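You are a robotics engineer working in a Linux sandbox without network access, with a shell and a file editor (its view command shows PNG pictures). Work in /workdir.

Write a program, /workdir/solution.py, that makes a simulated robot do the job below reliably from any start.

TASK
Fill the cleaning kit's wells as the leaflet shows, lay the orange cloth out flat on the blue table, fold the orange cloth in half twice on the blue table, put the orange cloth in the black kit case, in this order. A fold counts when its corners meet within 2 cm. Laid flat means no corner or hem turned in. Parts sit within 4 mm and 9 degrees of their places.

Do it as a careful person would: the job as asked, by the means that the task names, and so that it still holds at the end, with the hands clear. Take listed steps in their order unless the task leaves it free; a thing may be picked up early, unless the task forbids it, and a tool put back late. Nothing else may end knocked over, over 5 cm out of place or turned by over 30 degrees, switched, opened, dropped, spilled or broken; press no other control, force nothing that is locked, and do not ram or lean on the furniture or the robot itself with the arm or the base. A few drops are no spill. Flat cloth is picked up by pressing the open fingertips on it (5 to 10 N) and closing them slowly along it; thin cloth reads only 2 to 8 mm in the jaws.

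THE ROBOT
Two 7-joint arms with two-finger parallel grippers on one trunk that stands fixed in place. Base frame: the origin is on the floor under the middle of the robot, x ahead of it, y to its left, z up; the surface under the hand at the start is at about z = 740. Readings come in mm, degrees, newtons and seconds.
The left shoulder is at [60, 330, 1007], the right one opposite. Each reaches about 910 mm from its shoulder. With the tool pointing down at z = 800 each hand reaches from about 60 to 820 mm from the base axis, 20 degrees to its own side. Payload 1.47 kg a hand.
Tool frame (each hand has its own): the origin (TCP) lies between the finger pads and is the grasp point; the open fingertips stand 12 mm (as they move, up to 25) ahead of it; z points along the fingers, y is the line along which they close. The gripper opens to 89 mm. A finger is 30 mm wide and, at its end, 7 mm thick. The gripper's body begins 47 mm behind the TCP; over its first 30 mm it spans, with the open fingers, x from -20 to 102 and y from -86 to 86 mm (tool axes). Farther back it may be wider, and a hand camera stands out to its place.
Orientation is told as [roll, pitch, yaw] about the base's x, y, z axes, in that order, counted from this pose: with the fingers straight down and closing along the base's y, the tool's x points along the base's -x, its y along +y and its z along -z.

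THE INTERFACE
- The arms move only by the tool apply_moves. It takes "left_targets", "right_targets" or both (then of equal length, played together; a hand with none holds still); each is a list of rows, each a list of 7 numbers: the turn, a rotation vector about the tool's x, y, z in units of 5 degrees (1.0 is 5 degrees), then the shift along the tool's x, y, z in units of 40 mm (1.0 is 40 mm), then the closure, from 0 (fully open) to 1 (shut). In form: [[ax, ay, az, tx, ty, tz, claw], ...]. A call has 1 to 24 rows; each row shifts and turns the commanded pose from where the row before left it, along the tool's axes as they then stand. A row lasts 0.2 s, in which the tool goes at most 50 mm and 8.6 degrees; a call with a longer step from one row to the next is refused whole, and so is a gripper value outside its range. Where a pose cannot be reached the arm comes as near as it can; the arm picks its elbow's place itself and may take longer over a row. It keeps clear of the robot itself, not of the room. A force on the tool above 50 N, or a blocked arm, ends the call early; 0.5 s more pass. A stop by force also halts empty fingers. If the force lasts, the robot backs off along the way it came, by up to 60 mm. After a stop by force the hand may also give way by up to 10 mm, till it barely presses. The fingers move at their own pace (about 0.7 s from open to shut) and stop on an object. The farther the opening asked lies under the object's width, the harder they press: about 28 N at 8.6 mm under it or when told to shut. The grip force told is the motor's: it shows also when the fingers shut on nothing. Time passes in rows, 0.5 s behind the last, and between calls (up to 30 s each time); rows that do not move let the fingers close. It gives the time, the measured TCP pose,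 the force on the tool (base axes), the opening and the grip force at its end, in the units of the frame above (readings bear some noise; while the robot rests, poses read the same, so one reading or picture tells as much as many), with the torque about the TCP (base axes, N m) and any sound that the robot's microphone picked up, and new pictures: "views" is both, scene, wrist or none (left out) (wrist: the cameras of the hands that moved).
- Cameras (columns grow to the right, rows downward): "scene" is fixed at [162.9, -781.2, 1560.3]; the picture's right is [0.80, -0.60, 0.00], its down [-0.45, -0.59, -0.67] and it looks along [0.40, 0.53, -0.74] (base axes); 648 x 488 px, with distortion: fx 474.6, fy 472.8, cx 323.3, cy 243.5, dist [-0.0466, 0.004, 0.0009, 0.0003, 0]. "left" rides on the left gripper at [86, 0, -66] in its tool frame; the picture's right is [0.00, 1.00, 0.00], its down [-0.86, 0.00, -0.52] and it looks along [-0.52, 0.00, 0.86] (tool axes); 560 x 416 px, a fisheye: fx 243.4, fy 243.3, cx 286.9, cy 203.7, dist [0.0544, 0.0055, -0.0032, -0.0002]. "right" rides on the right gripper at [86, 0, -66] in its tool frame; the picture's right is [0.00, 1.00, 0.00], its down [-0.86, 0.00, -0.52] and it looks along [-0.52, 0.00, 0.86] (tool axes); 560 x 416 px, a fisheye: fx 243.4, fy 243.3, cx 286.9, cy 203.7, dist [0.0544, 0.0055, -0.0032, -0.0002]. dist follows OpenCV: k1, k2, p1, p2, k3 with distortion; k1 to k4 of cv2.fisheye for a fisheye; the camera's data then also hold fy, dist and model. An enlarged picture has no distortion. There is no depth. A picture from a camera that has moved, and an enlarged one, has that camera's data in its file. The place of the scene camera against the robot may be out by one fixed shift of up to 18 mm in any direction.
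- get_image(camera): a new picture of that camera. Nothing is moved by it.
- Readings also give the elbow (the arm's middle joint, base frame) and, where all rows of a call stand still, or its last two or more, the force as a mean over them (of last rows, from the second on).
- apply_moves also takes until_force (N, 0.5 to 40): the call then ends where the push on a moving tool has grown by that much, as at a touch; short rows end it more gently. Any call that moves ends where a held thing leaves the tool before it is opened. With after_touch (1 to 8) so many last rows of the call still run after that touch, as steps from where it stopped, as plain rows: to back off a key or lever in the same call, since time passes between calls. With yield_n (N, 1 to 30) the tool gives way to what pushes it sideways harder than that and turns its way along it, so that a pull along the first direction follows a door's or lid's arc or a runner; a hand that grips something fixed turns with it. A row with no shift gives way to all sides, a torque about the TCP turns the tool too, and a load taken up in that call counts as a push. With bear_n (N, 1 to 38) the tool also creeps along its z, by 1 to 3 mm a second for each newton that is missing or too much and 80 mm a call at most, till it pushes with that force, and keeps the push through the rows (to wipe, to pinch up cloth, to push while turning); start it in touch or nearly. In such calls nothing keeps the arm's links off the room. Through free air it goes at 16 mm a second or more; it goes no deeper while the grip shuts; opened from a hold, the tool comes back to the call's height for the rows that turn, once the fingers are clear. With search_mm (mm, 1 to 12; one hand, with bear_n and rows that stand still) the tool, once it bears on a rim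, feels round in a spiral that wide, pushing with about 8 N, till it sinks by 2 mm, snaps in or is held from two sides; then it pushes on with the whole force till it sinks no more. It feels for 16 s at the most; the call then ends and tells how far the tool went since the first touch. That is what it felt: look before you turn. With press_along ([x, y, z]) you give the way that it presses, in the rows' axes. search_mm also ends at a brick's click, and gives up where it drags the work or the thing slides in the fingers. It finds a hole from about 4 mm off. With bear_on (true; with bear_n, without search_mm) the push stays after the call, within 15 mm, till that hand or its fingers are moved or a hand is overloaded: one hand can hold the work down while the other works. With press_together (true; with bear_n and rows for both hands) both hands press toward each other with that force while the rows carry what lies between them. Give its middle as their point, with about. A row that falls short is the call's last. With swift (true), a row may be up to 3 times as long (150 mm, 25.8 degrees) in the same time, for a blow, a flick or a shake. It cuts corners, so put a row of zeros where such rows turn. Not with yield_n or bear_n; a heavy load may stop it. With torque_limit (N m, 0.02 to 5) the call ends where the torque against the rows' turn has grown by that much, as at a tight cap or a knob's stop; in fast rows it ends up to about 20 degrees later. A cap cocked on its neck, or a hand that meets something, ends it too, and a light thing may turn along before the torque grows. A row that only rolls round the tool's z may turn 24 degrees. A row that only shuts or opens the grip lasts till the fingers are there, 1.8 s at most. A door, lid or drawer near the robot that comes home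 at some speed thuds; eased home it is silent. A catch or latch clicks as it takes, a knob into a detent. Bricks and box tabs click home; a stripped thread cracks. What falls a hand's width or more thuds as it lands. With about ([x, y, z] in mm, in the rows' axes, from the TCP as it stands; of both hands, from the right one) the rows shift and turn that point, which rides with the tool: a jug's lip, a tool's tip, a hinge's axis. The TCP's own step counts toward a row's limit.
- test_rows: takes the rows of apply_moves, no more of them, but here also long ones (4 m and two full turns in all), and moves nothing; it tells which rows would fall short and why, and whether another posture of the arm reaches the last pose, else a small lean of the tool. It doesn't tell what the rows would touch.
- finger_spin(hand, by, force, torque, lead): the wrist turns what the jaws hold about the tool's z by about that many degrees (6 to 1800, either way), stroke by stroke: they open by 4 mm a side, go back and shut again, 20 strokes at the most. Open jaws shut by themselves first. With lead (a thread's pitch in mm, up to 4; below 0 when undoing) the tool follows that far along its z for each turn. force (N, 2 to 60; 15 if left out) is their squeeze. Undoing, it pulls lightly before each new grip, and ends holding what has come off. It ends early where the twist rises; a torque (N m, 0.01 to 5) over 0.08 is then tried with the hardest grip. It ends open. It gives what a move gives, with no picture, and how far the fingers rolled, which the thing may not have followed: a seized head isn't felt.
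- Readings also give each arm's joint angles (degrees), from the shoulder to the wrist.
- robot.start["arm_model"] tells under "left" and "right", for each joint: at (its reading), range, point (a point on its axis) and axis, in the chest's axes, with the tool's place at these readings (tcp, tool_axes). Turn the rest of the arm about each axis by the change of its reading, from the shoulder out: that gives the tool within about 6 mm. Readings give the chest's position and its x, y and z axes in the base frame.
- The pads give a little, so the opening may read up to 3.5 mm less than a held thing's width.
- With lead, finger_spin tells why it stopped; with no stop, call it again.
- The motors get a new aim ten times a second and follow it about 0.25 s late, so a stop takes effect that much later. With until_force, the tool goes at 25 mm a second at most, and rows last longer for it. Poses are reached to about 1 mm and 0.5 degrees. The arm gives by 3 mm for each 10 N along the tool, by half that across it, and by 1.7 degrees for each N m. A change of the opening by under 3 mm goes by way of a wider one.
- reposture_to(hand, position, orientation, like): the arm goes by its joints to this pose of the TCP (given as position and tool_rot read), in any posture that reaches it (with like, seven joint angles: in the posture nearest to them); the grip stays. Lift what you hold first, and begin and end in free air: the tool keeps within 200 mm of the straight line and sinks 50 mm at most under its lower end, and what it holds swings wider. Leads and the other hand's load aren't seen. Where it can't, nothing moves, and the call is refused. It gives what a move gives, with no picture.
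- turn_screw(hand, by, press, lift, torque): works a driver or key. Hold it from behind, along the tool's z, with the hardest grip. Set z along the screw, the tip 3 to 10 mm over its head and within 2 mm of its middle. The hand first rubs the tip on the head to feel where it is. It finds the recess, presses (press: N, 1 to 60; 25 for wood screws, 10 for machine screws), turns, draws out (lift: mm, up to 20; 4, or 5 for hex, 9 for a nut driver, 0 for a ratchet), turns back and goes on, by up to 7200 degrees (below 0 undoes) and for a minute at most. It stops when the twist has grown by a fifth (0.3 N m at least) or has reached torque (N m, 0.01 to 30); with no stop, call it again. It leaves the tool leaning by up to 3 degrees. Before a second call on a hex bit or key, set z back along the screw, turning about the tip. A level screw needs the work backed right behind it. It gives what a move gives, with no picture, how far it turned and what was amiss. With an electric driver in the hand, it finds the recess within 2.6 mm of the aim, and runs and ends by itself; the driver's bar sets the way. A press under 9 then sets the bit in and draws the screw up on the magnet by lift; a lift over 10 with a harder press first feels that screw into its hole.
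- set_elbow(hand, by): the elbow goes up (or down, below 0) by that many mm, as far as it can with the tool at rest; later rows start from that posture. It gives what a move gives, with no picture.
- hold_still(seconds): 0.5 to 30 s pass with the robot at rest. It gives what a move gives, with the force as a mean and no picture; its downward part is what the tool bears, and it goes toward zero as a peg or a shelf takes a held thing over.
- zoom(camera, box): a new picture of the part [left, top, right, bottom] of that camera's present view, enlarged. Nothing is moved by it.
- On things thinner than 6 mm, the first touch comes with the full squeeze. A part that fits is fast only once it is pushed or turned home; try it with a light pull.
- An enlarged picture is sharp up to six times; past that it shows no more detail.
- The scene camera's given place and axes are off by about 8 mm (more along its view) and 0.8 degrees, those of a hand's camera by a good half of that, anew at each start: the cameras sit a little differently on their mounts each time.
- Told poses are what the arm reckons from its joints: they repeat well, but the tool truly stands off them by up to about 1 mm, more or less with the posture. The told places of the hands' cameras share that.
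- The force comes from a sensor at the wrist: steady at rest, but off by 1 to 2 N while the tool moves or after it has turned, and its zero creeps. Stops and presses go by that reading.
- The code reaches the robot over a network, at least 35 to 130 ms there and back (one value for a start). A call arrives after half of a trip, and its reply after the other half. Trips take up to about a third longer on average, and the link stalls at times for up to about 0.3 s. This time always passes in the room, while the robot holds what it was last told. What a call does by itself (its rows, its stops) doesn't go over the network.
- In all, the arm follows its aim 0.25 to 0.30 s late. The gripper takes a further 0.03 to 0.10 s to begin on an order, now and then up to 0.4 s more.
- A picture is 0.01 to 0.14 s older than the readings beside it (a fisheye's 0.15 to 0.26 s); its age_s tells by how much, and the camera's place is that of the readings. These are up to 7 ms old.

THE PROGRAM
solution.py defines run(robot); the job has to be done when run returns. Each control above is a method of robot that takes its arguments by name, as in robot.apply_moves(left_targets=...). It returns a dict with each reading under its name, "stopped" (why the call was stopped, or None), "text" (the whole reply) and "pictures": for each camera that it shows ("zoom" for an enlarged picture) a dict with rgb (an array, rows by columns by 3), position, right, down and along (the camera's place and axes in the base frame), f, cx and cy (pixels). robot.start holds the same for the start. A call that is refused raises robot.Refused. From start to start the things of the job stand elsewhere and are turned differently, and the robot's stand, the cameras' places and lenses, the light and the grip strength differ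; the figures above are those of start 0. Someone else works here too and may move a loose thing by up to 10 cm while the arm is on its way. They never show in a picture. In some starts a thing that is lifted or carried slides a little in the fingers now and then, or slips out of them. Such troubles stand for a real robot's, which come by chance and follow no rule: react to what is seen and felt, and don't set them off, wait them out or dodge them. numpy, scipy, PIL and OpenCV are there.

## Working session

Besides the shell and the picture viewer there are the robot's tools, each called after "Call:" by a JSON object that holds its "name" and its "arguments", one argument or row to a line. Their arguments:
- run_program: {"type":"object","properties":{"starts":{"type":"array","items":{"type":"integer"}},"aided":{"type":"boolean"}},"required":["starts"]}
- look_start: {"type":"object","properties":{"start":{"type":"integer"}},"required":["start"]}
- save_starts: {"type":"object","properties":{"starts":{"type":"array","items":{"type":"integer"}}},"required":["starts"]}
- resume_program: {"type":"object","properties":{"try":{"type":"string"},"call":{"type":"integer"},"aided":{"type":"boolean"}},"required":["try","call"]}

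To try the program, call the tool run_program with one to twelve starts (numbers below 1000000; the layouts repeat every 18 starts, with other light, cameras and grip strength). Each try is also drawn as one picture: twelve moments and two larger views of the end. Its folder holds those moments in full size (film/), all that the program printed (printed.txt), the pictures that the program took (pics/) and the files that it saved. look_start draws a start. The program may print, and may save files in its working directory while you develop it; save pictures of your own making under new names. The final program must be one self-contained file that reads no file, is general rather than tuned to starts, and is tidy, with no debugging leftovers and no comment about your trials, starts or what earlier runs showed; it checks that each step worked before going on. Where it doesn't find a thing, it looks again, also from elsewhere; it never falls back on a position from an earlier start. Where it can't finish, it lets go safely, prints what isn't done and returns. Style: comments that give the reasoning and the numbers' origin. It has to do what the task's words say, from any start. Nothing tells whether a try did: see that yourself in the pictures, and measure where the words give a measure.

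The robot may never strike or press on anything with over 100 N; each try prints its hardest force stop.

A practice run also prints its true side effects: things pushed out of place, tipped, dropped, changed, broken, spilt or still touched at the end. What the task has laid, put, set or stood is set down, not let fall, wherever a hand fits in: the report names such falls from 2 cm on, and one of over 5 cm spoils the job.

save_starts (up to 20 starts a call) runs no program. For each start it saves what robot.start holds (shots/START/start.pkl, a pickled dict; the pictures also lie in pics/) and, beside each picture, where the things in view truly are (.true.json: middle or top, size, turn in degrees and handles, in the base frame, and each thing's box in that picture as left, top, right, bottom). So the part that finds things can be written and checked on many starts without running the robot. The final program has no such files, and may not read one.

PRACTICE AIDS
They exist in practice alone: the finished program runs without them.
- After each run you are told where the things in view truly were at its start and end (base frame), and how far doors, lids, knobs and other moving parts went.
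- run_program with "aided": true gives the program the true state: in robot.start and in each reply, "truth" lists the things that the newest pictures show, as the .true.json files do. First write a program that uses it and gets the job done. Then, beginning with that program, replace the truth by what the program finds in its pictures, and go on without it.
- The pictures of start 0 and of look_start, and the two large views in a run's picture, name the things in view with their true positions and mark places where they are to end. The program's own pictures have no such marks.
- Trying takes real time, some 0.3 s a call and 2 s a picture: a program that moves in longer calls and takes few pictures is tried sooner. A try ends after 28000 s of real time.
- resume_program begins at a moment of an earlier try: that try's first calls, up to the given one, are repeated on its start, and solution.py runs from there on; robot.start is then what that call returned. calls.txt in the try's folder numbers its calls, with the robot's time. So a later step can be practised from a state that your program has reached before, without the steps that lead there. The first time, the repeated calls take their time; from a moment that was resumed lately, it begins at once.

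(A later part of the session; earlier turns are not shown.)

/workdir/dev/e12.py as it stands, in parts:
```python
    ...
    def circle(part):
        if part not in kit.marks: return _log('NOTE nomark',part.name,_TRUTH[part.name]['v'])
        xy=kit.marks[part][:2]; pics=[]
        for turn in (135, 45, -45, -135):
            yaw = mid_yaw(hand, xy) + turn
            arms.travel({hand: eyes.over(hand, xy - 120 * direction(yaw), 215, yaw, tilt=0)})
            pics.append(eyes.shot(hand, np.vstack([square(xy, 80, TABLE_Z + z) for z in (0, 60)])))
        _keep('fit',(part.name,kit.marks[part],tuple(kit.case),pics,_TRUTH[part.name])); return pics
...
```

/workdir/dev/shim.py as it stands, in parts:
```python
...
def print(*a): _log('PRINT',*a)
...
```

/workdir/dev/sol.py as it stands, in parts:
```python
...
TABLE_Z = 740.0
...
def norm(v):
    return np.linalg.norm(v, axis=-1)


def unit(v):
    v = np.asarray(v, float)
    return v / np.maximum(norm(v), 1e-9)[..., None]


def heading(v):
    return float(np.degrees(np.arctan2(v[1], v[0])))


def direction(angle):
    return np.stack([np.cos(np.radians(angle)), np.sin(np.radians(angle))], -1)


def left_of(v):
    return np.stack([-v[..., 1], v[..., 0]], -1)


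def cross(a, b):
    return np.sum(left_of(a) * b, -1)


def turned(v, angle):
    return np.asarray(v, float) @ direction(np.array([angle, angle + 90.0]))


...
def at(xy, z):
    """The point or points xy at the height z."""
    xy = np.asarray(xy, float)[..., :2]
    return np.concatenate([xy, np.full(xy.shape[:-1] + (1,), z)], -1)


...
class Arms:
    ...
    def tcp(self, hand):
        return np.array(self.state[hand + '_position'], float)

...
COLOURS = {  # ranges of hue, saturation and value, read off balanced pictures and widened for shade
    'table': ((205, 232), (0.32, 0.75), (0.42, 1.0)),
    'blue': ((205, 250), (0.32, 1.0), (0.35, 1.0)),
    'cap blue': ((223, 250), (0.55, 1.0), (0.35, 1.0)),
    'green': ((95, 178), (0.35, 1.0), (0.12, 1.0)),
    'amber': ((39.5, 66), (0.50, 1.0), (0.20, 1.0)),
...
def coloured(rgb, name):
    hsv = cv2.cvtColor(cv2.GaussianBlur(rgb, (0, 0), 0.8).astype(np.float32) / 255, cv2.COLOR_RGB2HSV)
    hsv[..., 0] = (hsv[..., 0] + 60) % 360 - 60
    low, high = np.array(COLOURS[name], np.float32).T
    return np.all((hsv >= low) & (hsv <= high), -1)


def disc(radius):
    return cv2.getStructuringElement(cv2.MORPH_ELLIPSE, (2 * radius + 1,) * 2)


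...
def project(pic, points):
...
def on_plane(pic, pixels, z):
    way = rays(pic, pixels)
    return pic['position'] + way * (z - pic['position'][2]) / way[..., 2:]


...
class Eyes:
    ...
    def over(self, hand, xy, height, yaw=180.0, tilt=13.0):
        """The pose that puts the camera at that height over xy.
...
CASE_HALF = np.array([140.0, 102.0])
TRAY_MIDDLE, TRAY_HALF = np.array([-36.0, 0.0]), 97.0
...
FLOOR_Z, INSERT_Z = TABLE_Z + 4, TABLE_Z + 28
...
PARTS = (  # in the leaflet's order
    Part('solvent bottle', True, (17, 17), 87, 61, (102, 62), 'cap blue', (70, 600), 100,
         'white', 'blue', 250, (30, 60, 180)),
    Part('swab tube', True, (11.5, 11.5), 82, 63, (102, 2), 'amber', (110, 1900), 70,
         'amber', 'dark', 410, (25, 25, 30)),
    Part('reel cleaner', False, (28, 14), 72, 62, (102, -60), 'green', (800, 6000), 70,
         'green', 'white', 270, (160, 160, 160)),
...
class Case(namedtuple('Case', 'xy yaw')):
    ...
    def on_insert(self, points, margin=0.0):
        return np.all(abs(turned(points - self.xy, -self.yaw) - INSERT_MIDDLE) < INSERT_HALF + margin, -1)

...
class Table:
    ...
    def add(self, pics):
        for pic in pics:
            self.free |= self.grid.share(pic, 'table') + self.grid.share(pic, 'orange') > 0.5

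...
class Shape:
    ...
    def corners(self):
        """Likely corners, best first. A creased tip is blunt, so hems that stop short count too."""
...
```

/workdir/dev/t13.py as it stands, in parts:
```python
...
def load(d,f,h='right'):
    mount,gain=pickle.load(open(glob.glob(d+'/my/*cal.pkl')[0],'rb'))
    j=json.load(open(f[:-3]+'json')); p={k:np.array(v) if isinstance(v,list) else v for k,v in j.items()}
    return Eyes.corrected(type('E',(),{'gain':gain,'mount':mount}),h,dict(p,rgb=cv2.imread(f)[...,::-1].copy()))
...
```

```bash
cd /workdir && cmp solution.py final_058.py && cat src/p[1-5]_*.py > dev/sol.py
cat > dev/fit.py <<'E'
from sol import *
COLOURS['black']=((-60,300),(0,1),(0,0.22))
SH={'solvent bottle':(65,(9,9),'white','cap blue'),'swab tube':(68,(11.5,11.5),'amber','black'),'reel cleaner':(71,(18,4),'green','white')}
RIM_Z=TABLE_Z+30
def height(case,points):
    local=turned(points[...,:2]-case.xy,-case.yaw)
    hollow=np.all(abs(local-TRAY_MIDDLE)<(99,97),-1)
    for p in PARTS:
        hollow|=norm(local-p.well)<p.half[0]+1 if p.round else np.all(abs(local-p.well)<np.add(p.half,1),-1)
    return np.where(hollow,FLOOR_Z,np.where(np.all(abs(local)<CASE_HALF,-1),INSERT_Z,TABLE_Z))
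def skin(part,count=300):
    shoulder,cap_half=SH[part.name][:2]
    points=np.moveaxis(np.mgrid[-31:32,-31:32,-3:90],0,-1)+0.25
    def outside(half,low,high):
        aside=norm(points[...,:2])-half[0] if part.round else np.max(abs(points[...,:2])-half,-1)
        return np.maximum(aside,np.maximum(low-points[...,2],points[...,2]-high))
    body,cap=outside(part.half,0,shoulder),outside(cap_half,shoulder-5,part.height)
    d=np.minimum(body,cap-1e-3*(points[...,2]>shoulder))
    near=abs(d)<0.5
    pick=np.random.default_rng(0).permutation(near.sum())[:count]
    pick=np.linspace(0,near.sum()-1,count).astype(int)
    n=unit(np.stack(np.gradient(d),-1))
    return (points-d[...,None]*n)[near][pick]-(0,0,part.height/2),n[near][pick],(d<body)[near][pick]
def fit_pose(pics,part,mark,case,count=601,pop=240,rounds=16):
    points,normals,top=skin(part,count)
    colours=SH[part.name][2:]
    maps=[]
    for pic in pics:
        body,cap=(coloured(pic['rgb'],c).astype(np.float32) for c in colours)
        whole=cv2.morphologyEx(body,cv2.MORPH_CLOSE,disc(int(15*pic['f']/230)))
        pale=case.on_insert(on_plane(pic,np.indices(body.shape).T,INSERT_Z)[...,:2])
        m=np.stack([2*whole-1,2*cap-1+body*(1-cap)],-1)
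        if colours[0]=='white': m[...,0]=np.minimum(m[...,0],1-0.8*pale)
        maps.append(m)
    def likeness(centres,turns,blurred):
        R=turns.as_matrix().transpose(0,2,1)
        P=centres[:,None]+points@R; N=normals@R
        s=-np.clip(height(case,P)-P[...,2]-2,0,5).sum(1)*0.5
        for pic,m in zip(pics,blurred):
            v=cv2.remap(m,project(pic,P).astype(np.float32),None,cv2.INTER_LINEAR)
            s+=(np.where(top,2*v[...,1],v[...,0])*np.sum(N*unit(pic['position']-P),-1).clip(0)).sum(1)
        return s/len(points)
    rng=np.random.default_rng(0)
    turns=Rot.random(pop*3,random_state=0)
    centres=mark-turns.apply([0,0,36 if part.name[:2]=='so' else 0])
    flips=Rot.create_group('O')
    for spread in np.geomspace(6,0.3,rounds):
        blurred=[cv2.GaussianBlur(m,(0,0),1+spread) for m in maps]
        s=likeness(centres,turns,blurred)
        best=np.argsort(-s)[:pop//12].repeat(12)
        result=centres[best[0]],turns[best[0]].as_matrix(),s.max()
        centres=centres[best]+rng.normal(0,spread,(pop,3))
        turns=Rot.from_rotvec(rng.normal(0,spread/30,(pop,3)))*turns[best]
        centres=np.vstack([centres,np.tile(result[0],(24,1))]); turns=Rot.concatenate([turns,Rot.from_matrix(result[1])*flips])
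    return result
E
cat > dev/t23.py <<'E'
import pickle,glob,time,sys
from fit import *
for f in sorted(glob.glob('../runs/%s*/my/*_fit.pkl'%sys.argv[1])):
    name,mark,case,pics,t=pickle.load(open(f,'rb'))
    if len(sys.argv)>2 and int(f.split('/')[-1][:3])<106: continue
    part=next(p for p in PARTS if p.name==name); t0=time.time()
    c,R,s=fit_pose(pics,part,mark,Case(*case))
    tilt=np.degrees(np.arccos(R[2,2]))
    print(f.split('/')[2][9:],f.split('/')[-1][:3],name[:4],np.round(c-t['centre']),'tilt %d/%d'%(tilt,t['tilt']),'hd %d/%d'%(heading(R[:,2]),t['yaw']) if t['tilt']>10 else '','s %.2f'%s,'%.1fs'%(time.time()-t0),'<<<' if norm(c-t['centre'])>4 or abs(tilt-t['tilt'])>6 else '')
E
cd dev && python3 t23.py 063
```

```text
0 035 solv [-1. -2.  3.] tilt 1/0  s 0.46 2.5s 
0 060 swab [-1. -2. -1.] tilt 1/0  s 0.13 2.5s 
0 105 reel [-0. -2.  3.] tilt 0/0  s 0.73 3.0s 
0 148 solv [-1. -2.  4.] tilt 91/90 hd -89/180 s 0.85 2.9s <<<
0 157 reel [-1. -0.  1.] tilt 89/90 hd 26/-63 s 1.02 2.6s 
10 036 solv [1. 0. 1.] tilt 0/0  s 0.50 2.3s 
10 062 swab [-3.  0.  1.] tilt 2/0  s 0.20 2.3s 
10 085 reel [-0.  1.  2.] tilt 0/0  s 0.76 2.3s 
10 126 solv [1. 1. 3.] tilt 91/90 hd 2/-90 s 0.92 2.4s 
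10 135 swab [0. 0. 4.] tilt 2/0  s 0.09 3.1s 
11 036 solv [ 1.  0. -0.] tilt 0/0  s 0.58 3.0s 
11 061 swab [ 1. -3. -2.] tilt 168/0  s -0.15 2.5s <<<
11 086 reel [ 1. -1.  1.] tilt 1/0  s 0.77 2.3s 
11 109 solv [ 1. -1.  2.] tilt 91/90 hd -53/-143 s 0.87 2.3s 
11 118 swab [  0. -13.   0.] tilt 92/89 hd -93/-4 s 0.34 2.2s <<<
11 127 reel [ 1. -1.  0.] tilt 89/90 hd -141/-51 s 1.00 2.4s 
12 036 solv [ 3.  2. -1.] tilt 7/0  s 0.33 2.7s <<<
12 061 swab [-3.  1. -2.] tilt 2/0  s 0.13 3.4s 
12 086 reel [-1.  2.  1.] tilt 1/0  s 0.70 2.7s 
12 109 solv [1. 0. 2.] tilt 85/90 hd 156/-112 s 0.68 2.7s 
12 118 swab [-2.  0. -1.] tilt 2/0  s 0.46 2.8s 
12 127 reel [-1.  2.  0.] tilt 89/90 hd 106/17 s 0.98 2.7s 
14 036 solv [ 1. -0. -0.] tilt 0/0  s 0.41 2.6s 
14 063 swab [-1. -2. -2.] tilt 0/0  s 0.27 2.8s 
14 088 reel [-0. -1.  1.] tilt 0/0  s 0.63 2.7s 
14 112 solv [ 1. -2.  1.] tilt 4/0  s 0.23 2.9s 
14 121 swab [-0. -4.  4.] tilt 86/90 hd -89/4 s 0.81 3.0s <<<
14 130 reel [1. 0. 0.] tilt 89/90 hd -91/179 s 0.94 3.1s 
15 036 solv [ 0. -2.  1.] tilt 1/0  s 0.36 2.9s 
15 061 swab [-1. -0. -1.] tilt 0/0  s 0.25 3.1s 
15 086 reel [ 0. -1.  2.] tilt 0/0  s 0.68 3.1s 
15 109 solv [ 2. -0.  3.] tilt 93/90 hd -1/-90 s 0.89 3.1s 
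15 118 swab [-0. -1.  1.] tilt 91/90 hd -91/-175 s 0.67 2.4s 
15 127 reel [ 0. -0.  1.] tilt 89/90 hd -96/174 s 0.95 2.7s 
16 036 solv [ 1. -0.  1.] tilt 0/0  s 0.47 2.9s 
16 062 swab [-0.  0. -2.] tilt 1/0  s 0.21 2.6s 
16 088 reel [1. 0. 1.] tilt 0/0  s 0.66 2.5s 
16 111 solv [-1. -1.  5.] tilt 79/72 hd 0/-87 s 0.41 2.5s <<<
16 120 swab [1. 1. 0.] tilt 92/90 hd 73/164 s 0.74 2.8s 
16 129 reel [ 1. -0.  0.] tilt 89/90 hd -91/0 s 0.95 2.9s 
2 036 solv [-1.  0.  0.] tilt 3/0  s 0.33 3.0s 
2 061 swab [-2.  0. -2.] tilt 0/0  s 0.13 2.8s 
2 086 reel [-1.  1.  3.] tilt 1/0  s 0.66 2.6s 
2 110 solv [-0. -3.  4.] tilt 88/90 hd 94/-174 s 0.76 2.5s <<<
2 119 swab [-1.  0.  1.] tilt 86/85 hd -90/-156 s 0.60 2.3s 
2 128 reel [-0.  2.  1.] tilt 93/87 hd 84/-90 s 0.78 2.6s <<<
3 035 solv [ 1. -0.  3.] tilt 4/0  s 0.32 2.4s 
3 061 swab [-0. -1. -0.] tilt 1/0  s 0.33 2.6s 
3 087 reel [ 0. -0.  4.] tilt 0/0  s 0.66 2.7s 
3 130 solv [0. 1. 6.] tilt 92/90 hd -74/16 s 0.76 2.3s <<<
3 139 reel [1. 1. 3.] tilt 89/90 hd 87/66 s 0.69 2.4s 
5 036 solv [-0.  1.  0.] tilt 0/0  s 0.48 2.2s 
5 062 swab [-0. -0. -0.] tilt 1/0  s 0.18 2.2s 
5 088 reel [1. 1. 2.] tilt 0/0  s 0.71 2.3s 
5 111 solv [-0.  0.  2.] tilt 91/90 hd 71/-18 s 0.46 2.5s 
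5 120 swab [ -0. -13.   1.] tilt 95/90 hd -90/-2 s 0.82 2.6s <<<
5 129 reel [0. 1. 2.] tilt 0/0  s 0.70 2.7s 
7 041 solv [ 1. -0. -2.] tilt 3/0  s 0.42 2.7s 
7 072 swab [-1. -0. -2.] tilt 1/0  s 0.14 2.7s 
7 098 reel [-0. -0. -1.] tilt 0/0  s 0.70 2.6s 
7 121 solv [-8. 11.  1.] tilt 22/0  s 0.19 3.0s <<<
7 130 swab [-0. -0. -2.] tilt 0/0  s 0.48 3.1s 
7 139 reel [-1. -1. -1.] tilt 90/90 hd 81/-8 s 1.05 2.8s 
9 036 solv [ 0.  1. -0.] tilt 1/0  s 0.43 3.0s 
9 061 swab [ 0. -1. -1.] tilt 1/0  s 0.01 3.0s 
9 088 reel [-1.  1.  0.] tilt 0/0  s 0.70 2.6s 
9 112 solv [11. -3.  1.] tilt 19/0  s 0.22 2.7s <<<
9 121 swab [ -1. -13.   0.] tilt 93/90 hd -92/-1 s 0.45 2.2s <<<
9 130 reel [-1.  0. -0.] tilt 91/90 hd 91/129 s 0.66 2.3s 
```

```bash
cd /workdir/dev && cat > t24.py <<'E'
import pickle,glob,time,sys
from fit import *
rows=[]
for k in sys.argv[1:]:
    a,b=k.split(':'); r='063'
    if '/' in a: r,a=a.split('/')
    name,mark,case,pics,t=pickle.load(open(f'../runs/{r}_start{a}/my/{b}_fit.pkl','rb'))
    part=next(p for p in PARTS if p.name==name); row=[]
    for pic in pics:
        u,v=project(pic,t['centre']).astype(int)
        body,cap=(coloured(pic['rgb'],c) for c in SH[name][2:])
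        m=np.stack([body*255,cap*255,0*cap],-1).astype(np.uint8)
        for im in (pic['rgb'],m): row.append(cv2.getRectSubPix(im,(220,220),(int(u),int(v))))
    rows.append(np.hstack(row))
cv2.imwrite('../pics/a.png',np.vstack(rows)[...,::-1])
E
python3 t24.py 11:061 11:118 5:120 9:121 14:121 7:121 12:036 14:112
```

```text
(no output)
```

View /workdir/pics/a.png

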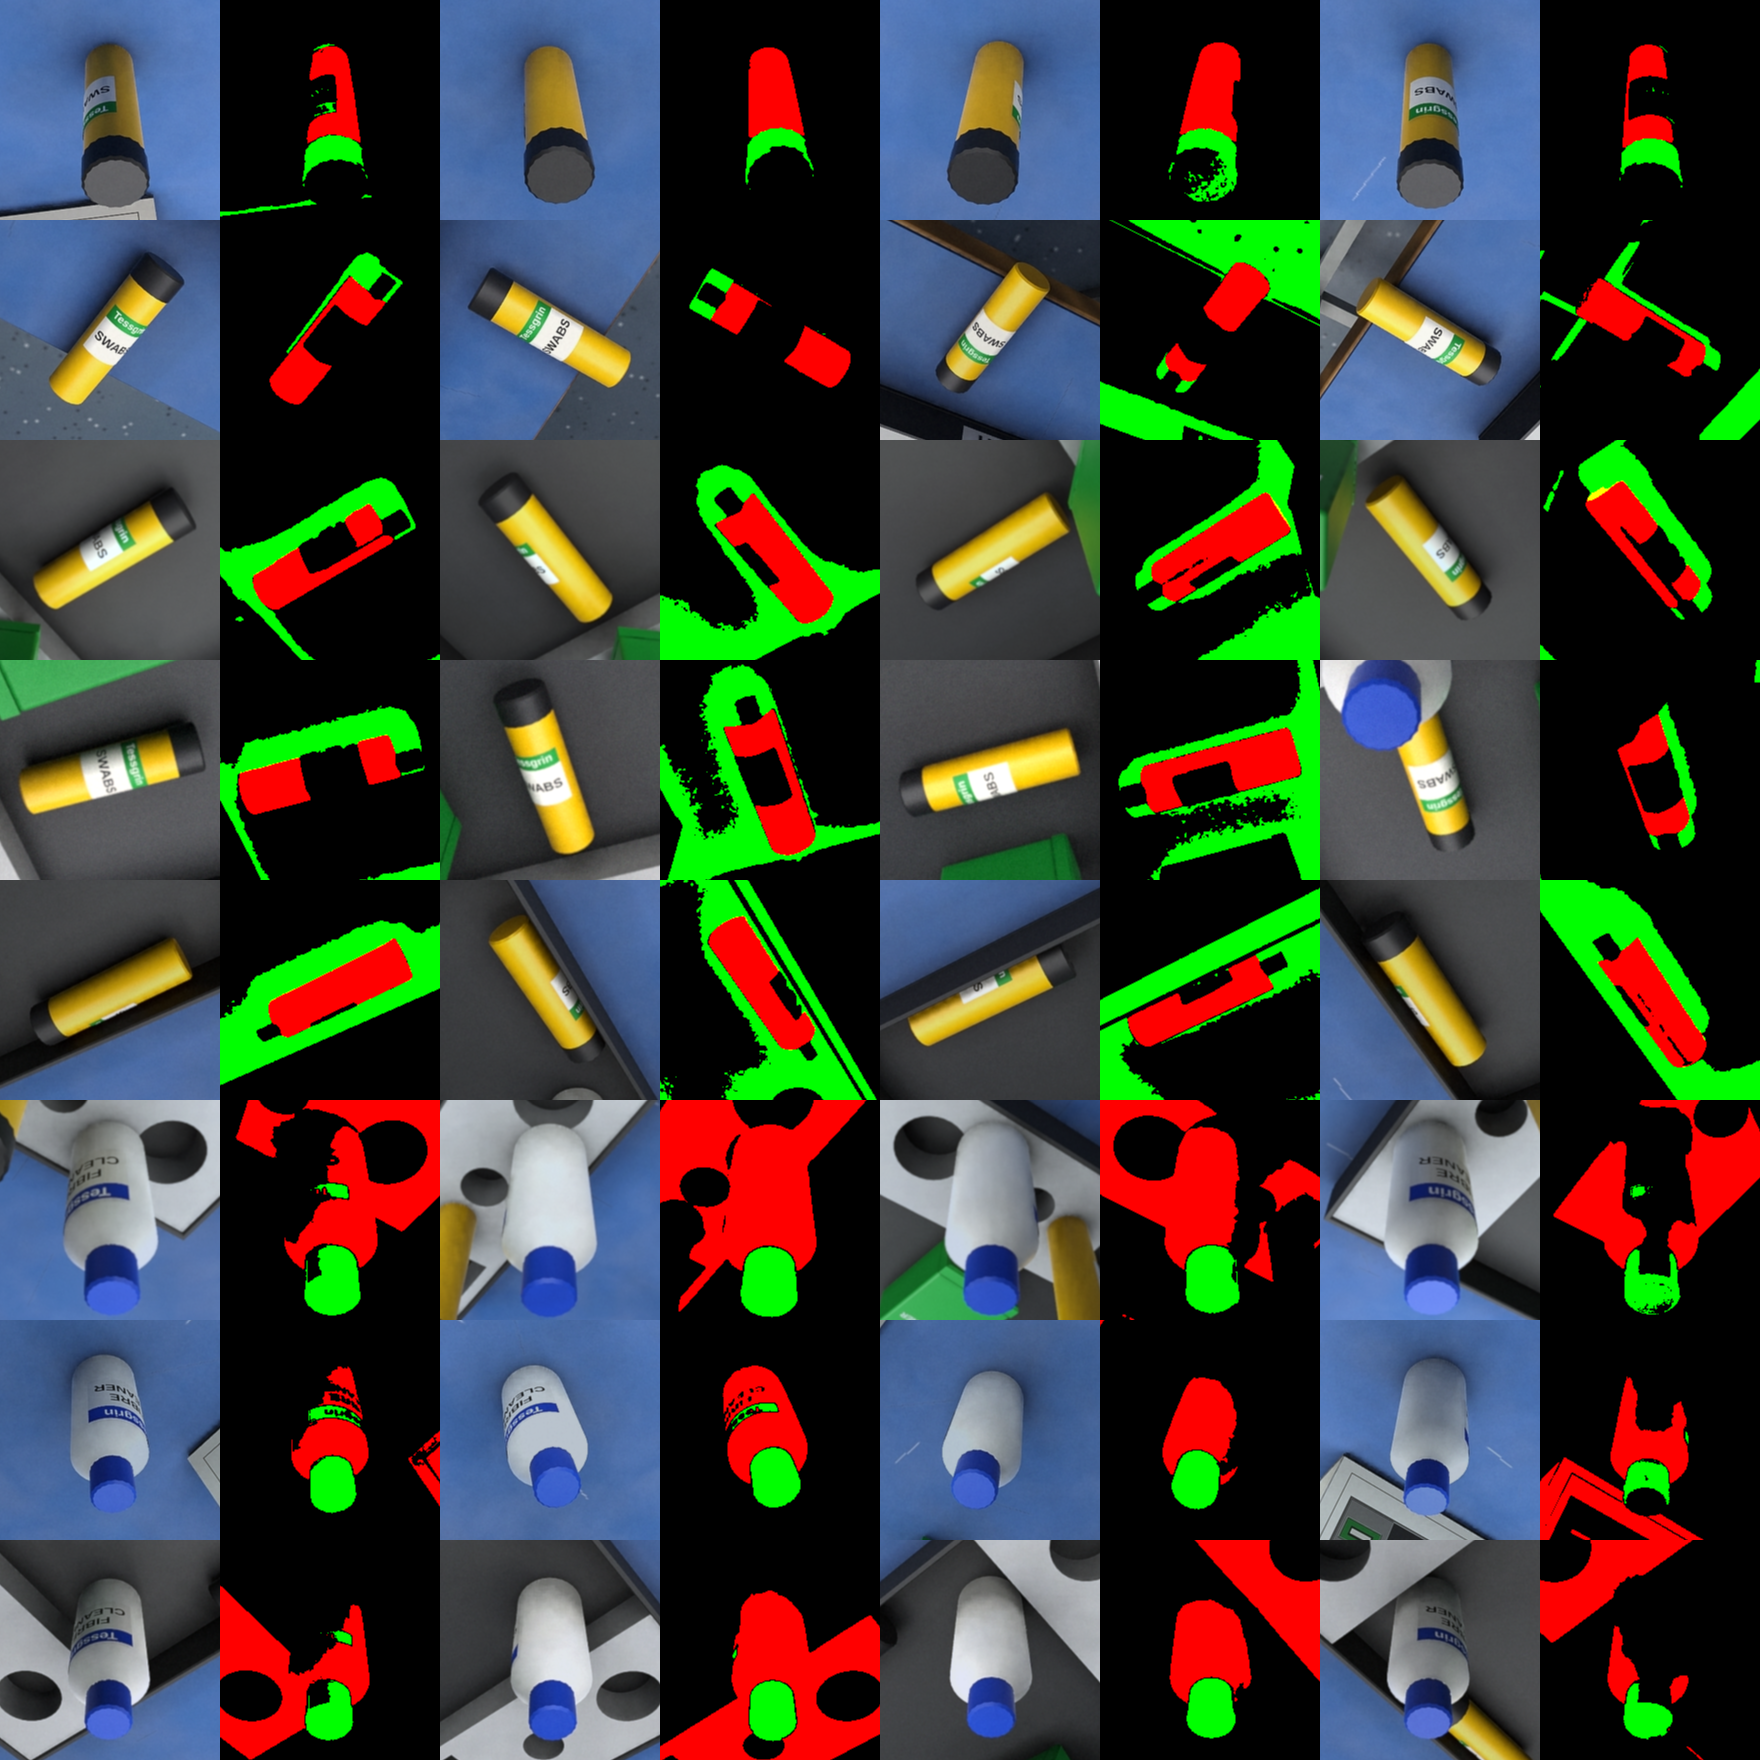

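```bash
cd /workdir/dev && cat > fit.py <<'E'
from sol import *
import os
G=lambda k,d: float(os.environ.get(k,d))
SH={'solvent bottle':(('white',((1,17,17),(62,17,17),(71,9,9))),('cap blue',((71,9,9),(87,9,9)))),
    'swab tube':(('amber',((0,11,11),(68,11,11))),('dark',((68,11.5,11.5),(82,11.5,11.5)))),
    'reel cleaner':(('green',((0,28,14),(72,28,14))),('white',((72,18,4),)))}
def height(case,points):
    local=turned(points[...,:2]-case.xy,-case.yaw)
    hollow=np.all(abs(local-TRAY_MIDDLE)<(99,97),-1)
    for p in PARTS:
        hollow|=np.all(abs(local-p.well)<np.add(p.half,1),-1)
    return np.where(hollow,FLOOR_Z,np.where(np.all(abs(local)<CASE_HALF,-1),INSERT_Z,TABLE_Z))
def likeness(pic,picture,share,corners,reach):
    def read(image,pixels):
        return cv2.remap(image,pixels.reshape(len(corners),-1,2).astype(np.float32),None,cv2.INTER_LINEAR)
    pixels=project(pic,corners)
    hull=np.take_along_axis(pixels,(pixels@direction(np.arange(0,360,20)).T).argmax(1)[...,None],1)
    steps=(np.roll(hull,-1,1)-hull).repeat(6,1)/6
    line=hull[:,:1]+steps.cumsum(1)-steps/2
    out=left_of(unit(steps))*reach
    edge=np.tanh(norm(read(picture,line+out)-read(picture,line-out))/G('E',0.2))*norm(steps)
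    middle=pixels.mean(1,keepdims=True)
    area=cross(line-middle,steps)/2
    filled=np.mean([read(share,middle+k*(line-middle)) for k in (0.41,0.71,0.91)],0)-G('O',0.3)
    mm=norm(corners.mean(1)-pic['position'])/pic['f']
    return (edge-G('EO',0.3)*norm(steps)).sum(1)*mm+(area*filled).sum(1)*mm**2/G('A',8)
def fit_pose(pics,part,mark,case,pop=240,rounds=14):
    ring=direction(np.arange(0,360,20)) if part.round else np.array([(1,1),(1,-1),(-1,-1),(-1,1)])
    pieces=[(colour,np.vstack([at(ring*half,z-part.height/2) for z,*half in rings])) for colour,rings in SH[part.name]]
    shares=[[coloured(pic['rgb'],c).astype(np.float32) for c,_ in pieces] for pic in pics]
    if pieces[0][0]=='white':
        for pic,s in zip(pics,shares): s[0]*=1-G('I',0.5)*case.on_insert(on_plane(pic,np.indices(s[0].shape).T,INSERT_Z)[...,:2])
    rng=np.random.default_rng(int(G('S',0)))
    turns=Rot.random(pop*3,random_state=rng)
    centres=mark-turns.apply([0,0,36 if part.name[:2]=='so' else 0])
    flips=Rot.create_group('O')
    for spread in np.geomspace(6,0.3,rounds):
        s=0
        for k,(colour,points) in enumerate(pieces):
            P=centres[:,None]+points@turns.as_matrix().transpose(0,2,1)
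            s=s-G('P',100)*np.clip(height(case,P)-P[...,2]-3,0,5).mean(1)
            for pic,share in zip(pics,shares):
                s=s+likeness(pic,cv2.GaussianBlur(np.log(pic['rgb']+np.float32(20)),(0,0),1),share[k],P,1.5+spread*G('R',1))
        best=np.argsort(-s)[:pop//12].repeat(12)
        result=centres[best[0]],turns[best[0]].as_matrix(),s.max()
        centres=centres[best]+rng.normal(0,spread,(pop,3))
        turns=Rot.from_rotvec(rng.normal(0,spread/30,(pop,3)))*turns[best]
        pivot=np.array([0,0,-7 if part.name[:2]=='sw' else 0]); F=Rot.from_matrix(result[1])*flips
        centres=np.vstack([centres,result[0]+result[1]@pivot-F.apply(pivot)]); turns=Rot.concatenate([turns,F])
    return result
E
python3 t23.py 063
```

```text
0 035 solv [-1. -1.  2.] tilt 0/0  s 915.26 1.7s 
0 060 swab [-0. -1.  3.] tilt 0/0  s 709.62 1.5s 
0 105 reel [-0. -2.  2.] tilt 0/0  s 1939.98 1.4s 
0 148 solv [-1. -1.  4.] tilt 92/90 hd -90/180 s 1454.25 1.8s 
0 157 reel [-1. -1.  2.] tilt 90/90 hd 26/-63 s 2364.91 1.3s 
10 036 solv [1. 0. 1.] tilt 0/0  s 898.83 1.6s 
10 062 swab [-0.  1.  3.] tilt 0/0  s 705.05 1.3s 
10 085 reel [-0.  1.  1.] tilt 0/0  s 1849.27 1.1s 
10 126 solv [1. 1. 3.] tilt 92/90 hd 2/-90 s 1525.86 1.4s 
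10 135 swab [1. 1. 2.] tilt 0/0  s 697.36 1.2s 
11 036 solv [ 1. -0.  1.] tilt 0/0  s 988.26 1.6s 
11 061 swab [  0.  -1. -11.] tilt 0/0  s 279.14 1.4s <<<
11 086 reel [ 1. -1.  0.] tilt 0/0  s 1875.10 1.3s 
11 109 solv [ 1. -0.  2.] tilt 91/90 hd -53/-143 s 1356.89 1.8s 
11 118 swab [ 1. -0.  2.] tilt 90/89 hd 86/-4 s 993.71 1.3s 
11 127 reel [ 1. -1.  0.] tilt 90/90 hd 38/-51 s 2329.37 1.1s 
12 036 solv [-2.  1.  1.] tilt 0/0  s 594.88 1.5s 
12 061 swab [-2.  0. -0.] tilt 0/0  s 544.71 1.2s 
12 086 reel [-1.  1.  0.] tilt 0/0  s 1702.20 1.1s 
12 109 solv [-0.  1.  3.] tilt 92/90 hd 158/-112 s 1363.95 1.4s 
12 118 swab [-1.  0.  1.] tilt 1/0  s 708.18 1.6s 
12 127 reel [-2.  2.  1.] tilt 87/90 hd 106/17 s 2134.36 1.8s 
14 036 solv [ 1. -1.  1.] tilt 0/0  s 917.56 2.3s 
14 063 swab [-1. -1.  1.] tilt 0/0  s 695.01 1.5s 
14 088 reel [-1. -1.  0.] tilt 0/0  s 1833.12 1.2s 
14 112 solv [ 0. -0.  2.] tilt 0/0  s 789.76 1.5s 
14 121 swab [-0. -0.  4.] tilt 90/90 hd -89/4 s 1072.66 1.5s 
14 130 reel [1. 0. 1.] tilt 89/90 hd -91/179 s 2289.88 1.3s 
15 036 solv [ 0. -1.  2.] tilt 0/0  s 956.38 1.7s 
15 061 swab [0. 0. 2.] tilt 0/0  s 727.95 1.5s 
15 086 reel [ 0. -1.  2.] tilt 0/0  s 1845.51 1.2s 
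15 109 solv [ 1. -1.  3.] tilt 92/90 hd 0/-90 s 1386.86 1.4s 
15 118 swab [ 0. -2.  3.] tilt 91/90 hd -90/-175 s 1063.88 1.3s 
15 127 reel [1. 0. 2.] tilt 89/90 hd -95/174 s 2296.79 1.1s 
16 036 solv [ 0. -1. -1.] tilt 0/0  s 902.24 1.3s 
16 062 swab [0. 0. 1.] tilt 0/0  s 701.72 1.3s 
16 088 reel [1. 0. 1.] tilt 0/0  s 1872.71 1.0s 
16 111 solv [ 1. -0.  1.] tilt 71/72 hd 0/-87 s 899.60 1.3s 
16 120 swab [1. 0. 2.] tilt 89/90 hd 72/164 s 1133.50 1.2s 
16 129 reel [1. 0. 0.] tilt 90/90 hd 89/0 s 2255.16 1.1s 
2 036 solv [ 1. -0.  1.] tilt 0/0  s 626.33 1.4s 
2 061 swab [-0.  0.  3.] tilt 1/0  s 582.02 1.4s 
2 086 reel [-1.  0.  2.] tilt 0/0  s 1724.70 1.3s 
2 110 solv [-1. -1.  3.] tilt 91/90 hd 95/-174 s 1414.56 1.6s 
2 119 swab [-1.  1.  3.] tilt 84/85 hd -88/-156 s 923.35 1.5s 
2 128 reel [-1.  0.  1.] tilt 88/87 hd -95/-90 s 1907.52 1.4s 
3 035 solv [0. 1. 3.] tilt 0/0  s 835.54 2.0s 
3 061 swab [0. 1. 3.] tilt 1/0  s 677.79 1.6s 
3 087 reel [ 0. -0.  3.] tilt 0/0  s 1806.92 1.5s 
3 130 solv [ 0. -0.  5.] tilt 92/90 hd -73/16 s 1417.01 1.7s <<<
3 139 reel [0. 1. 3.] tilt 90/90 hd -92/66 s 1849.11 1.2s 
5 036 solv [-0.  1.  1.] tilt 0/0  s 974.29 1.6s 
5 062 swab [-0.  1.  2.] tilt 0/0  s 684.54 1.5s 
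5 088 reel [0. 1. 1.] tilt 0/0  s 1883.38 1.4s 
5 111 solv [0. 0. 2.] tilt 91/90 hd 72/-18 s 1015.58 1.6s 
5 120 swab [-0.  1.  3.] tilt 92/90 hd 90/-2 s 1109.12 1.5s 
5 129 reel [0. 1. 2.] tilt 0/0  s 1979.28 1.4s 
7 041 solv [-1. -1. -1.] tilt 0/0  s 930.40 1.9s 
7 072 swab [ 0. -0. -1.] tilt 0/0  s 696.92 1.7s 
7 098 reel [-0. -1. -1.] tilt 0/0  s 1941.64 1.2s 
7 121 solv [-0. -0.  0.] tilt 1/0  s 687.02 1.6s 
7 130 swab [-12.  -7. -16.] tilt 128/0  s 425.36 1.6s <<<
7 139 reel [-1. -0. -1.] tilt 86/90 hd -98/-8 s 2411.00 1.3s 
9 036 solv [-0.  1. -1.] tilt 0/0  s 960.78 1.7s 
9 061 swab [-0.  0. -0.] tilt 0/0  s 711.57 1.3s 
9 088 reel [-1.  1. -1.] tilt 0/0  s 1851.73 1.2s 
9 112 solv [-2.  1.  0.] tilt 0/0  s 644.37 1.7s 
9 121 swab [-0.  1.  1.] tilt 90/90 hd 90/-1 s 895.78 1.9s 
9 130 reel [-1.  0.  1.] tilt 90/90 hd 92/129 s 1772.03 1.7s 
```

```bash
cd /workdir/dev && python3 - <<'E'
s=open('fit.py').read()
i=s.index('def fit_pose')
s=s[:i]+'''def fit_pose(pics,part,mark,case):
    ring=direction(np.arange(0,360,20)) if part.round else np.array([(1,1),(1,-1),(-1,-1),(-1,1)])
    z0={'so':79,'sw':34,'re':36}[part.name[:2]]
    pieces=[(colour,np.vstack([at(ring*half,z-z0) for z,*half in rings])) for colour,rings in SH[part.name]]
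    shares=[[coloured(pic['rgb'],c).astype(np.float32) for c,_ in pieces] for pic in pics]
    logs=[cv2.GaussianBlur(np.log(pic['rgb']+np.float32(20)),(0,0),1) for pic in pics]
    if pieces[0][0]=='white':
        for pic,s in zip(pics,shares): s[0]*=1-G('I',0.5)*case.on_insert(on_plane(pic,np.indices(s[0].shape).T,INSERT_Z)[...,:2])
    def score(places,turns,spread):
        s=0
        for k,(colour,points) in enumerate(pieces):
            P=places[:,None]+points@turns.as_matrix().transpose(0,2,1)
            s=s-G('P',100)*np.clip(height(case,P)-P[...,2]-3-2*spread,0,5).mean(1)
            for pic,log,share in zip(pics,logs,shares):
                s=s+likeness(pic,log,share[k],P,1.5+spread*G('R',1))
        return s
    rng=np.random.default_rng(int(G('S',0)))
    turns=Rot.random(600,random_state=rng); places=np.tile(mark,(600,1))
    for keep in (24,20,16,12,8,6,4,3,0,24,12,8,6,4,3,2,2):
        if not keep:
            k=s.max(1).argmax(); places,turns=places[[k]*24],turns[int(k)]*Rot.create_group('O'); continue
        spread=keep/G('D',5)
        parents=np.argsort(-score(places,turns,spread))[:keep].repeat(int(G('N',240))//keep)
        noise=rng.normal(0,spread,(len(parents),6))*np.tile(np.linspace(0,1,len(parents)//keep),keep)[:,None]
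        places,turns=places[parents]+noise[:,:3],Rot.from_rotvec(noise[:,3:]/30)*turns[parents]
        s=score(places,turns,spread).reshape(keep,-1)
        best=s.argmax(1)+np.arange(keep)*s.shape[1]
        places,turns=places[best],turns[best]
    k=int(s.max(1).argmax()); R=turns[k].as_matrix()
    return places[k]+R[:,2]*(part.height/2-z0),R,s.max()
'''
open('fit.py','w').write(s)
E
(S=1 python3 t23.py 063 > o1 & S=2 I=0 python3 t23.py 063 > o2; wait); paste -d'|' o1 o2 | grep -E '<<<|reel.*hd'; tail -2 o1
```

```text
0 157 reel [-1. -1.  2.] tilt 91/90 hd 27/-63 s 2369.59 1.1s |0 157 reel [-1. -1.  1.] tilt 90/90 hd 27/-63 s 2371.15 1.0s 
11 127 reel [ 1. -1.  1.] tilt 89/90 hd -141/-51 s 2338.01 1.0s |11 127 reel [ 1. -1. -0.] tilt 90/90 hd 38/-51 s 2340.38 0.9s 
12 127 reel [-2.  2.  2.] tilt 87/90 hd 106/17 s 2152.78 1.0s |12 127 reel [-1.  1.  1.] tilt 88/90 hd -72/17 s 2170.46 1.6s 
14 130 reel [0. 0. 1.] tilt 89/90 hd -91/179 s 2305.33 1.2s |14 130 reel [1. 0. 1.] tilt 89/90 hd -91/179 s 2300.93 1.0s 
15 127 reel [1. 0. 1.] tilt 91/90 hd 84/174 s 2302.21 1.3s |15 127 reel [1. 0. 1.] tilt 91/90 hd 83/174 s 2302.59 1.6s 
16 129 reel [ 0. -0.  0.] tilt 89/90 hd 89/0 s 2267.44 1.3s |16 129 reel [0. 0. 0.] tilt 90/90 hd 89/0 s 2264.49 1.0s 
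2 128 reel [-0.  0.  1.] tilt 88/87 hd -96/-90 s 1942.11 1.1s |2 128 reel [-0.  0.  1.] tilt 88/87 hd -96/-90 s 1940.53 1.0s 
3 130 solv [0. 0. 5.] tilt 92/90 hd -73/16 s 1430.15 1.6s <<<|3 130 solv [0. 0. 5.] tilt 92/90 hd -74/16 s 1430.04 1.4s <<<
3 139 reel [-0.  1.  3.] tilt 91/90 hd -91/66 s 1863.78 1.0s |3 139 reel [-0.  1.  3.] tilt 89/90 hd -92/66 s 1865.39 1.3s 
7 139 reel [-0. -0. -2.] tilt 89/90 hd -98/-8 s 2418.41 1.1s |7 139 reel [-1. -1. -1.] tilt 90/90 hd 81/-8 s 2393.03 1.3s 
9 130 reel [-1.  1. -0.] tilt 88/90 hd 91/129 s 1788.16 1.2s |9 130 reel [-1.  1. -1.] tilt 88/90 hd 92/129 s 1788.20 1.0s 
9 121 swab [-1.  1.  2.] tilt 91/90 hd 89/-1 s 900.32 1.7s 
9 130 reel [-1.  1. -0.] tilt 88/90 hd 91/129 s 1788.16 1.2s 
```

```bash
cd /workdir/dev && sed -i 's/(220,220),(int(u),int(v))))/(260,260),(int(u),int(v)))[::1,::1])/' t24.py && sed -i "s/('white',((72,18,4),))/('grey',((72,20,6),))/; s/^import os/import os; COLOURS['grey']=((-60,300),(0,0.35),(0,1))/" fit.py && python3 t24.py 11:127 12:127 7:139 15:127 5:129 && python3 -c "
import cv2;a=cv2.imread('../pics/a.png');cv2.imwrite('../pics/a.png',cv2.resize(a,None,fx=.7,fy=.7,interpolation=cv2.INTER_AREA))"
```

```text
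Traceback (most recent call last):
  File "/workdir/dev/t24.py", line 11, in <module>
    body,cap=(coloured(pic['rgb'],c) for c in SH[name][2:])
    ^^^^^^^^
ValueError: not enough values to unpack (expected 2, got 0)
```

View /workdir/pics/a.png

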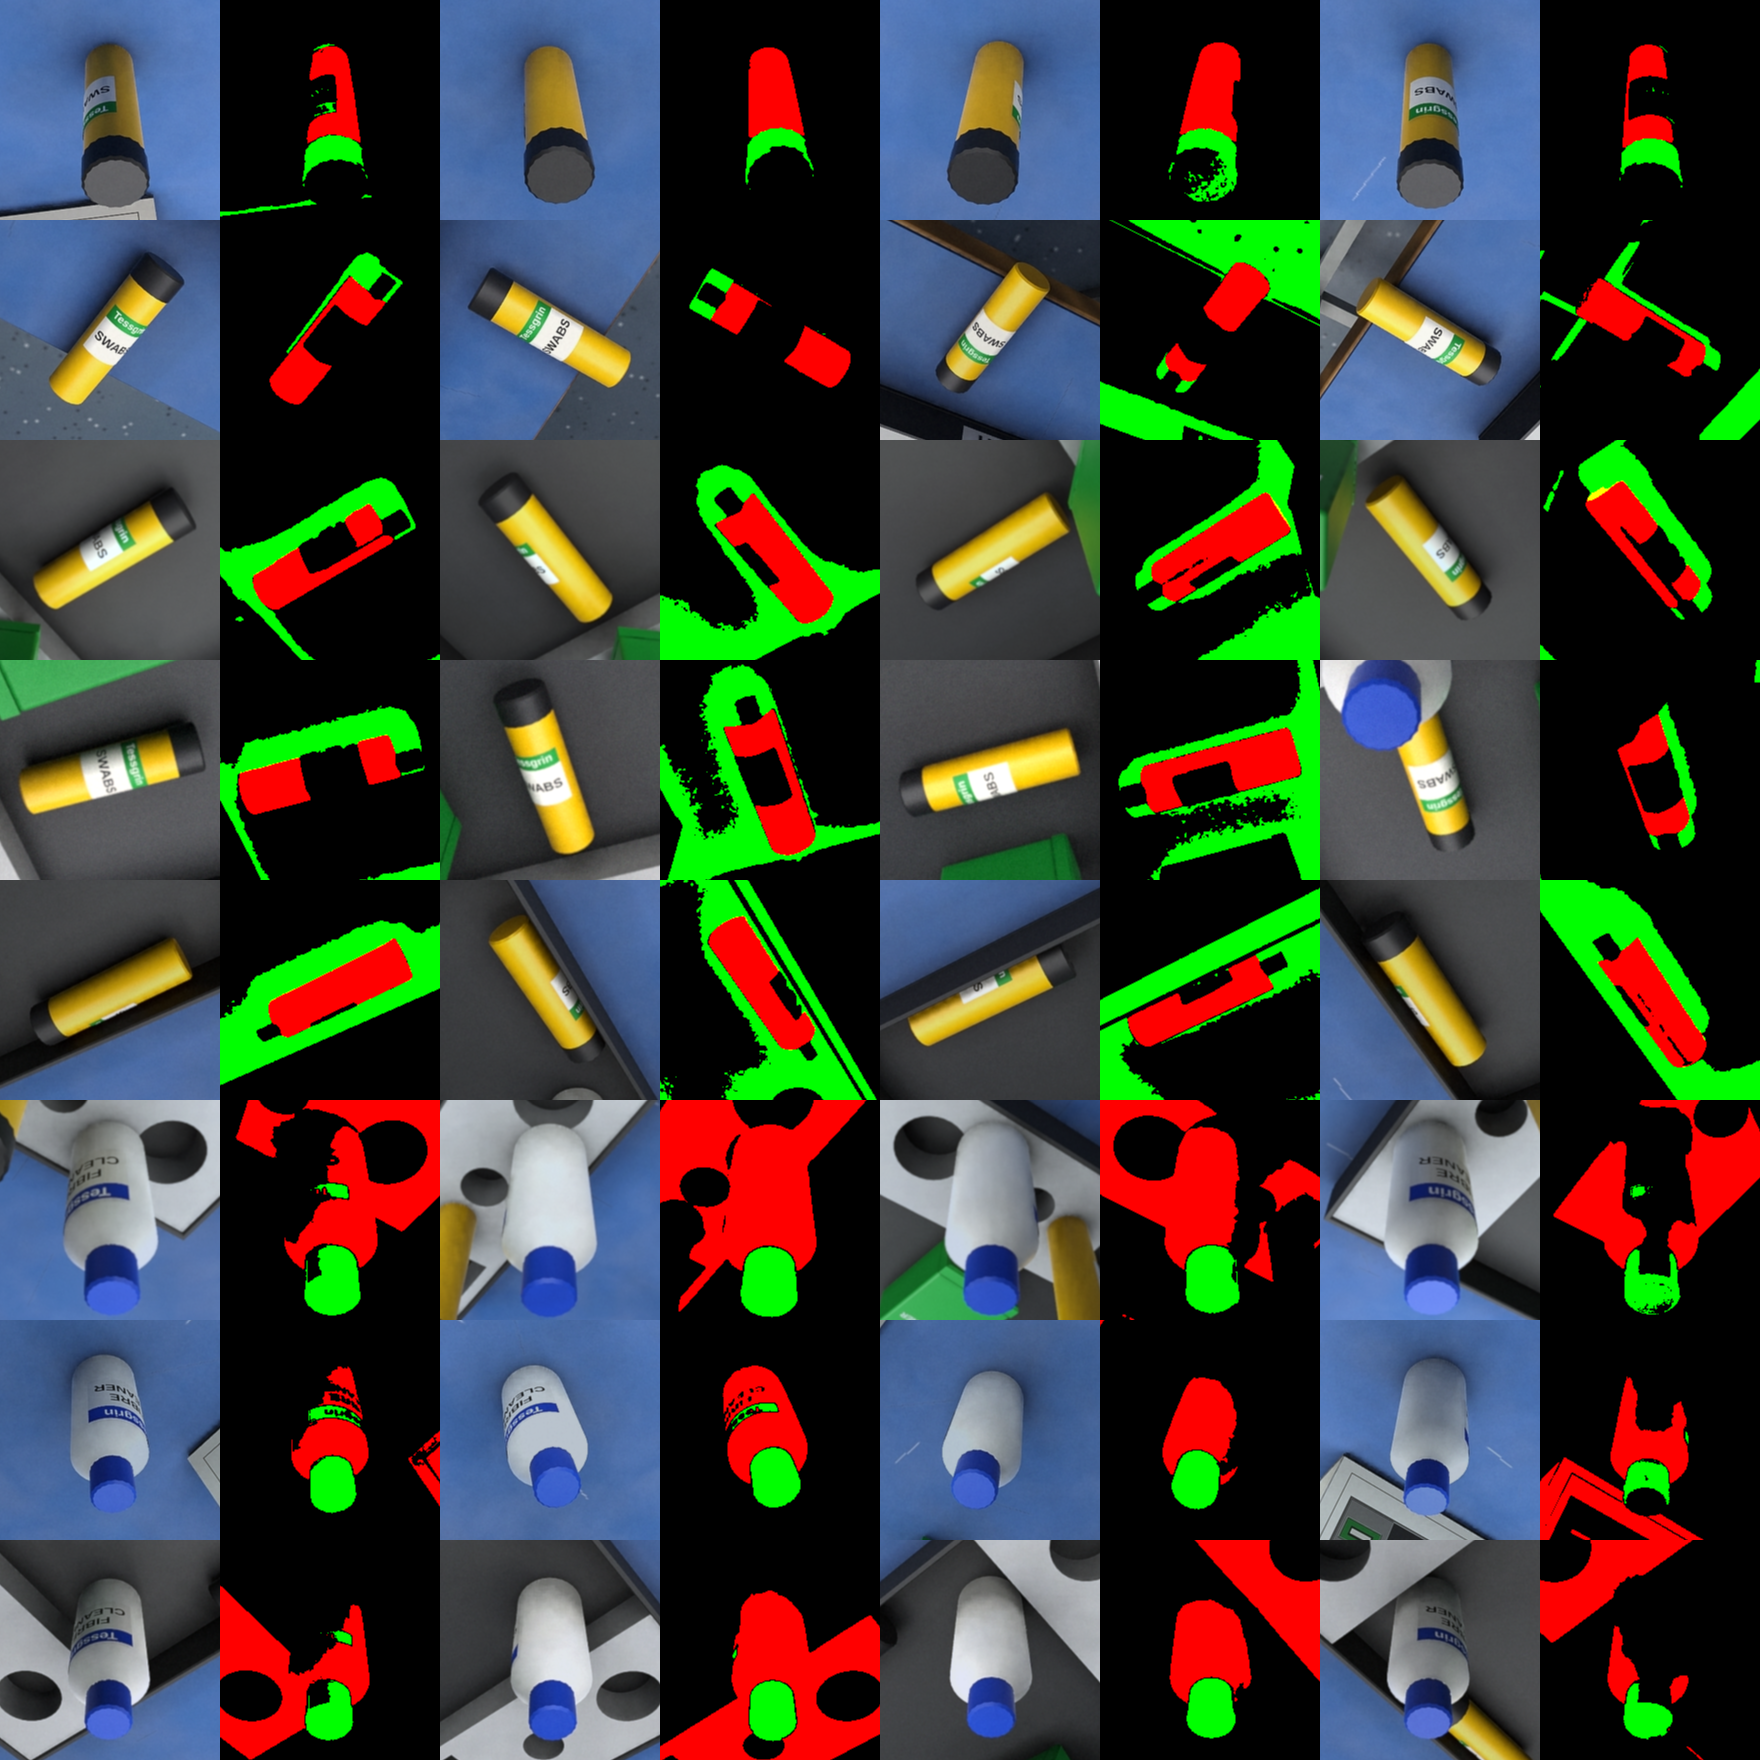

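```bash
cd /workdir/dev && cat > t24.py <<'E'
import pickle,glob,time,sys
from fit import *
rows=[]
for k in sys.argv[1:]:
    a,b=k.split(':'); r='063'
    if '/' in a: r,a=a.split('/')
    name,mark,case,pics,t=pickle.load(open(f'../runs/{r}_start{a}/my/{b}_fit.pkl','rb'))
    part=next(p for p in PARTS if p.name==name); row=[]
    c,R,s=fit_pose(pics,part,mark,Case(*case))
    ring=direction(np.arange(0,360,20)) if part.round else np.array([(1,1),(1,-1),(-1,-1),(-1,1)])
    for pic in pics:
        u,v=project(pic,t['centre']).astype(int); im=pic['rgb'].copy()
        for colour,rings in SH[name]:
            for p in project(pic,c+np.vstack([at(ring*half,z-part.height/2) for z,*half in rings])@R.T): cv2.circle(im,tuple(np.round(p).astype(int).tolist()),2,(255,0,0),-1)
        row.append(cv2.getRectSubPix(im,(250,250),(int(u),int(v))))
    rows.append(np.hstack(row))
cv2.imwrite('../pics/b.png',np.vstack(rows)[...,::-1])
E
python3 t24.py 11:127 12:127 7:139 15:127
```

```text
(no output)
```

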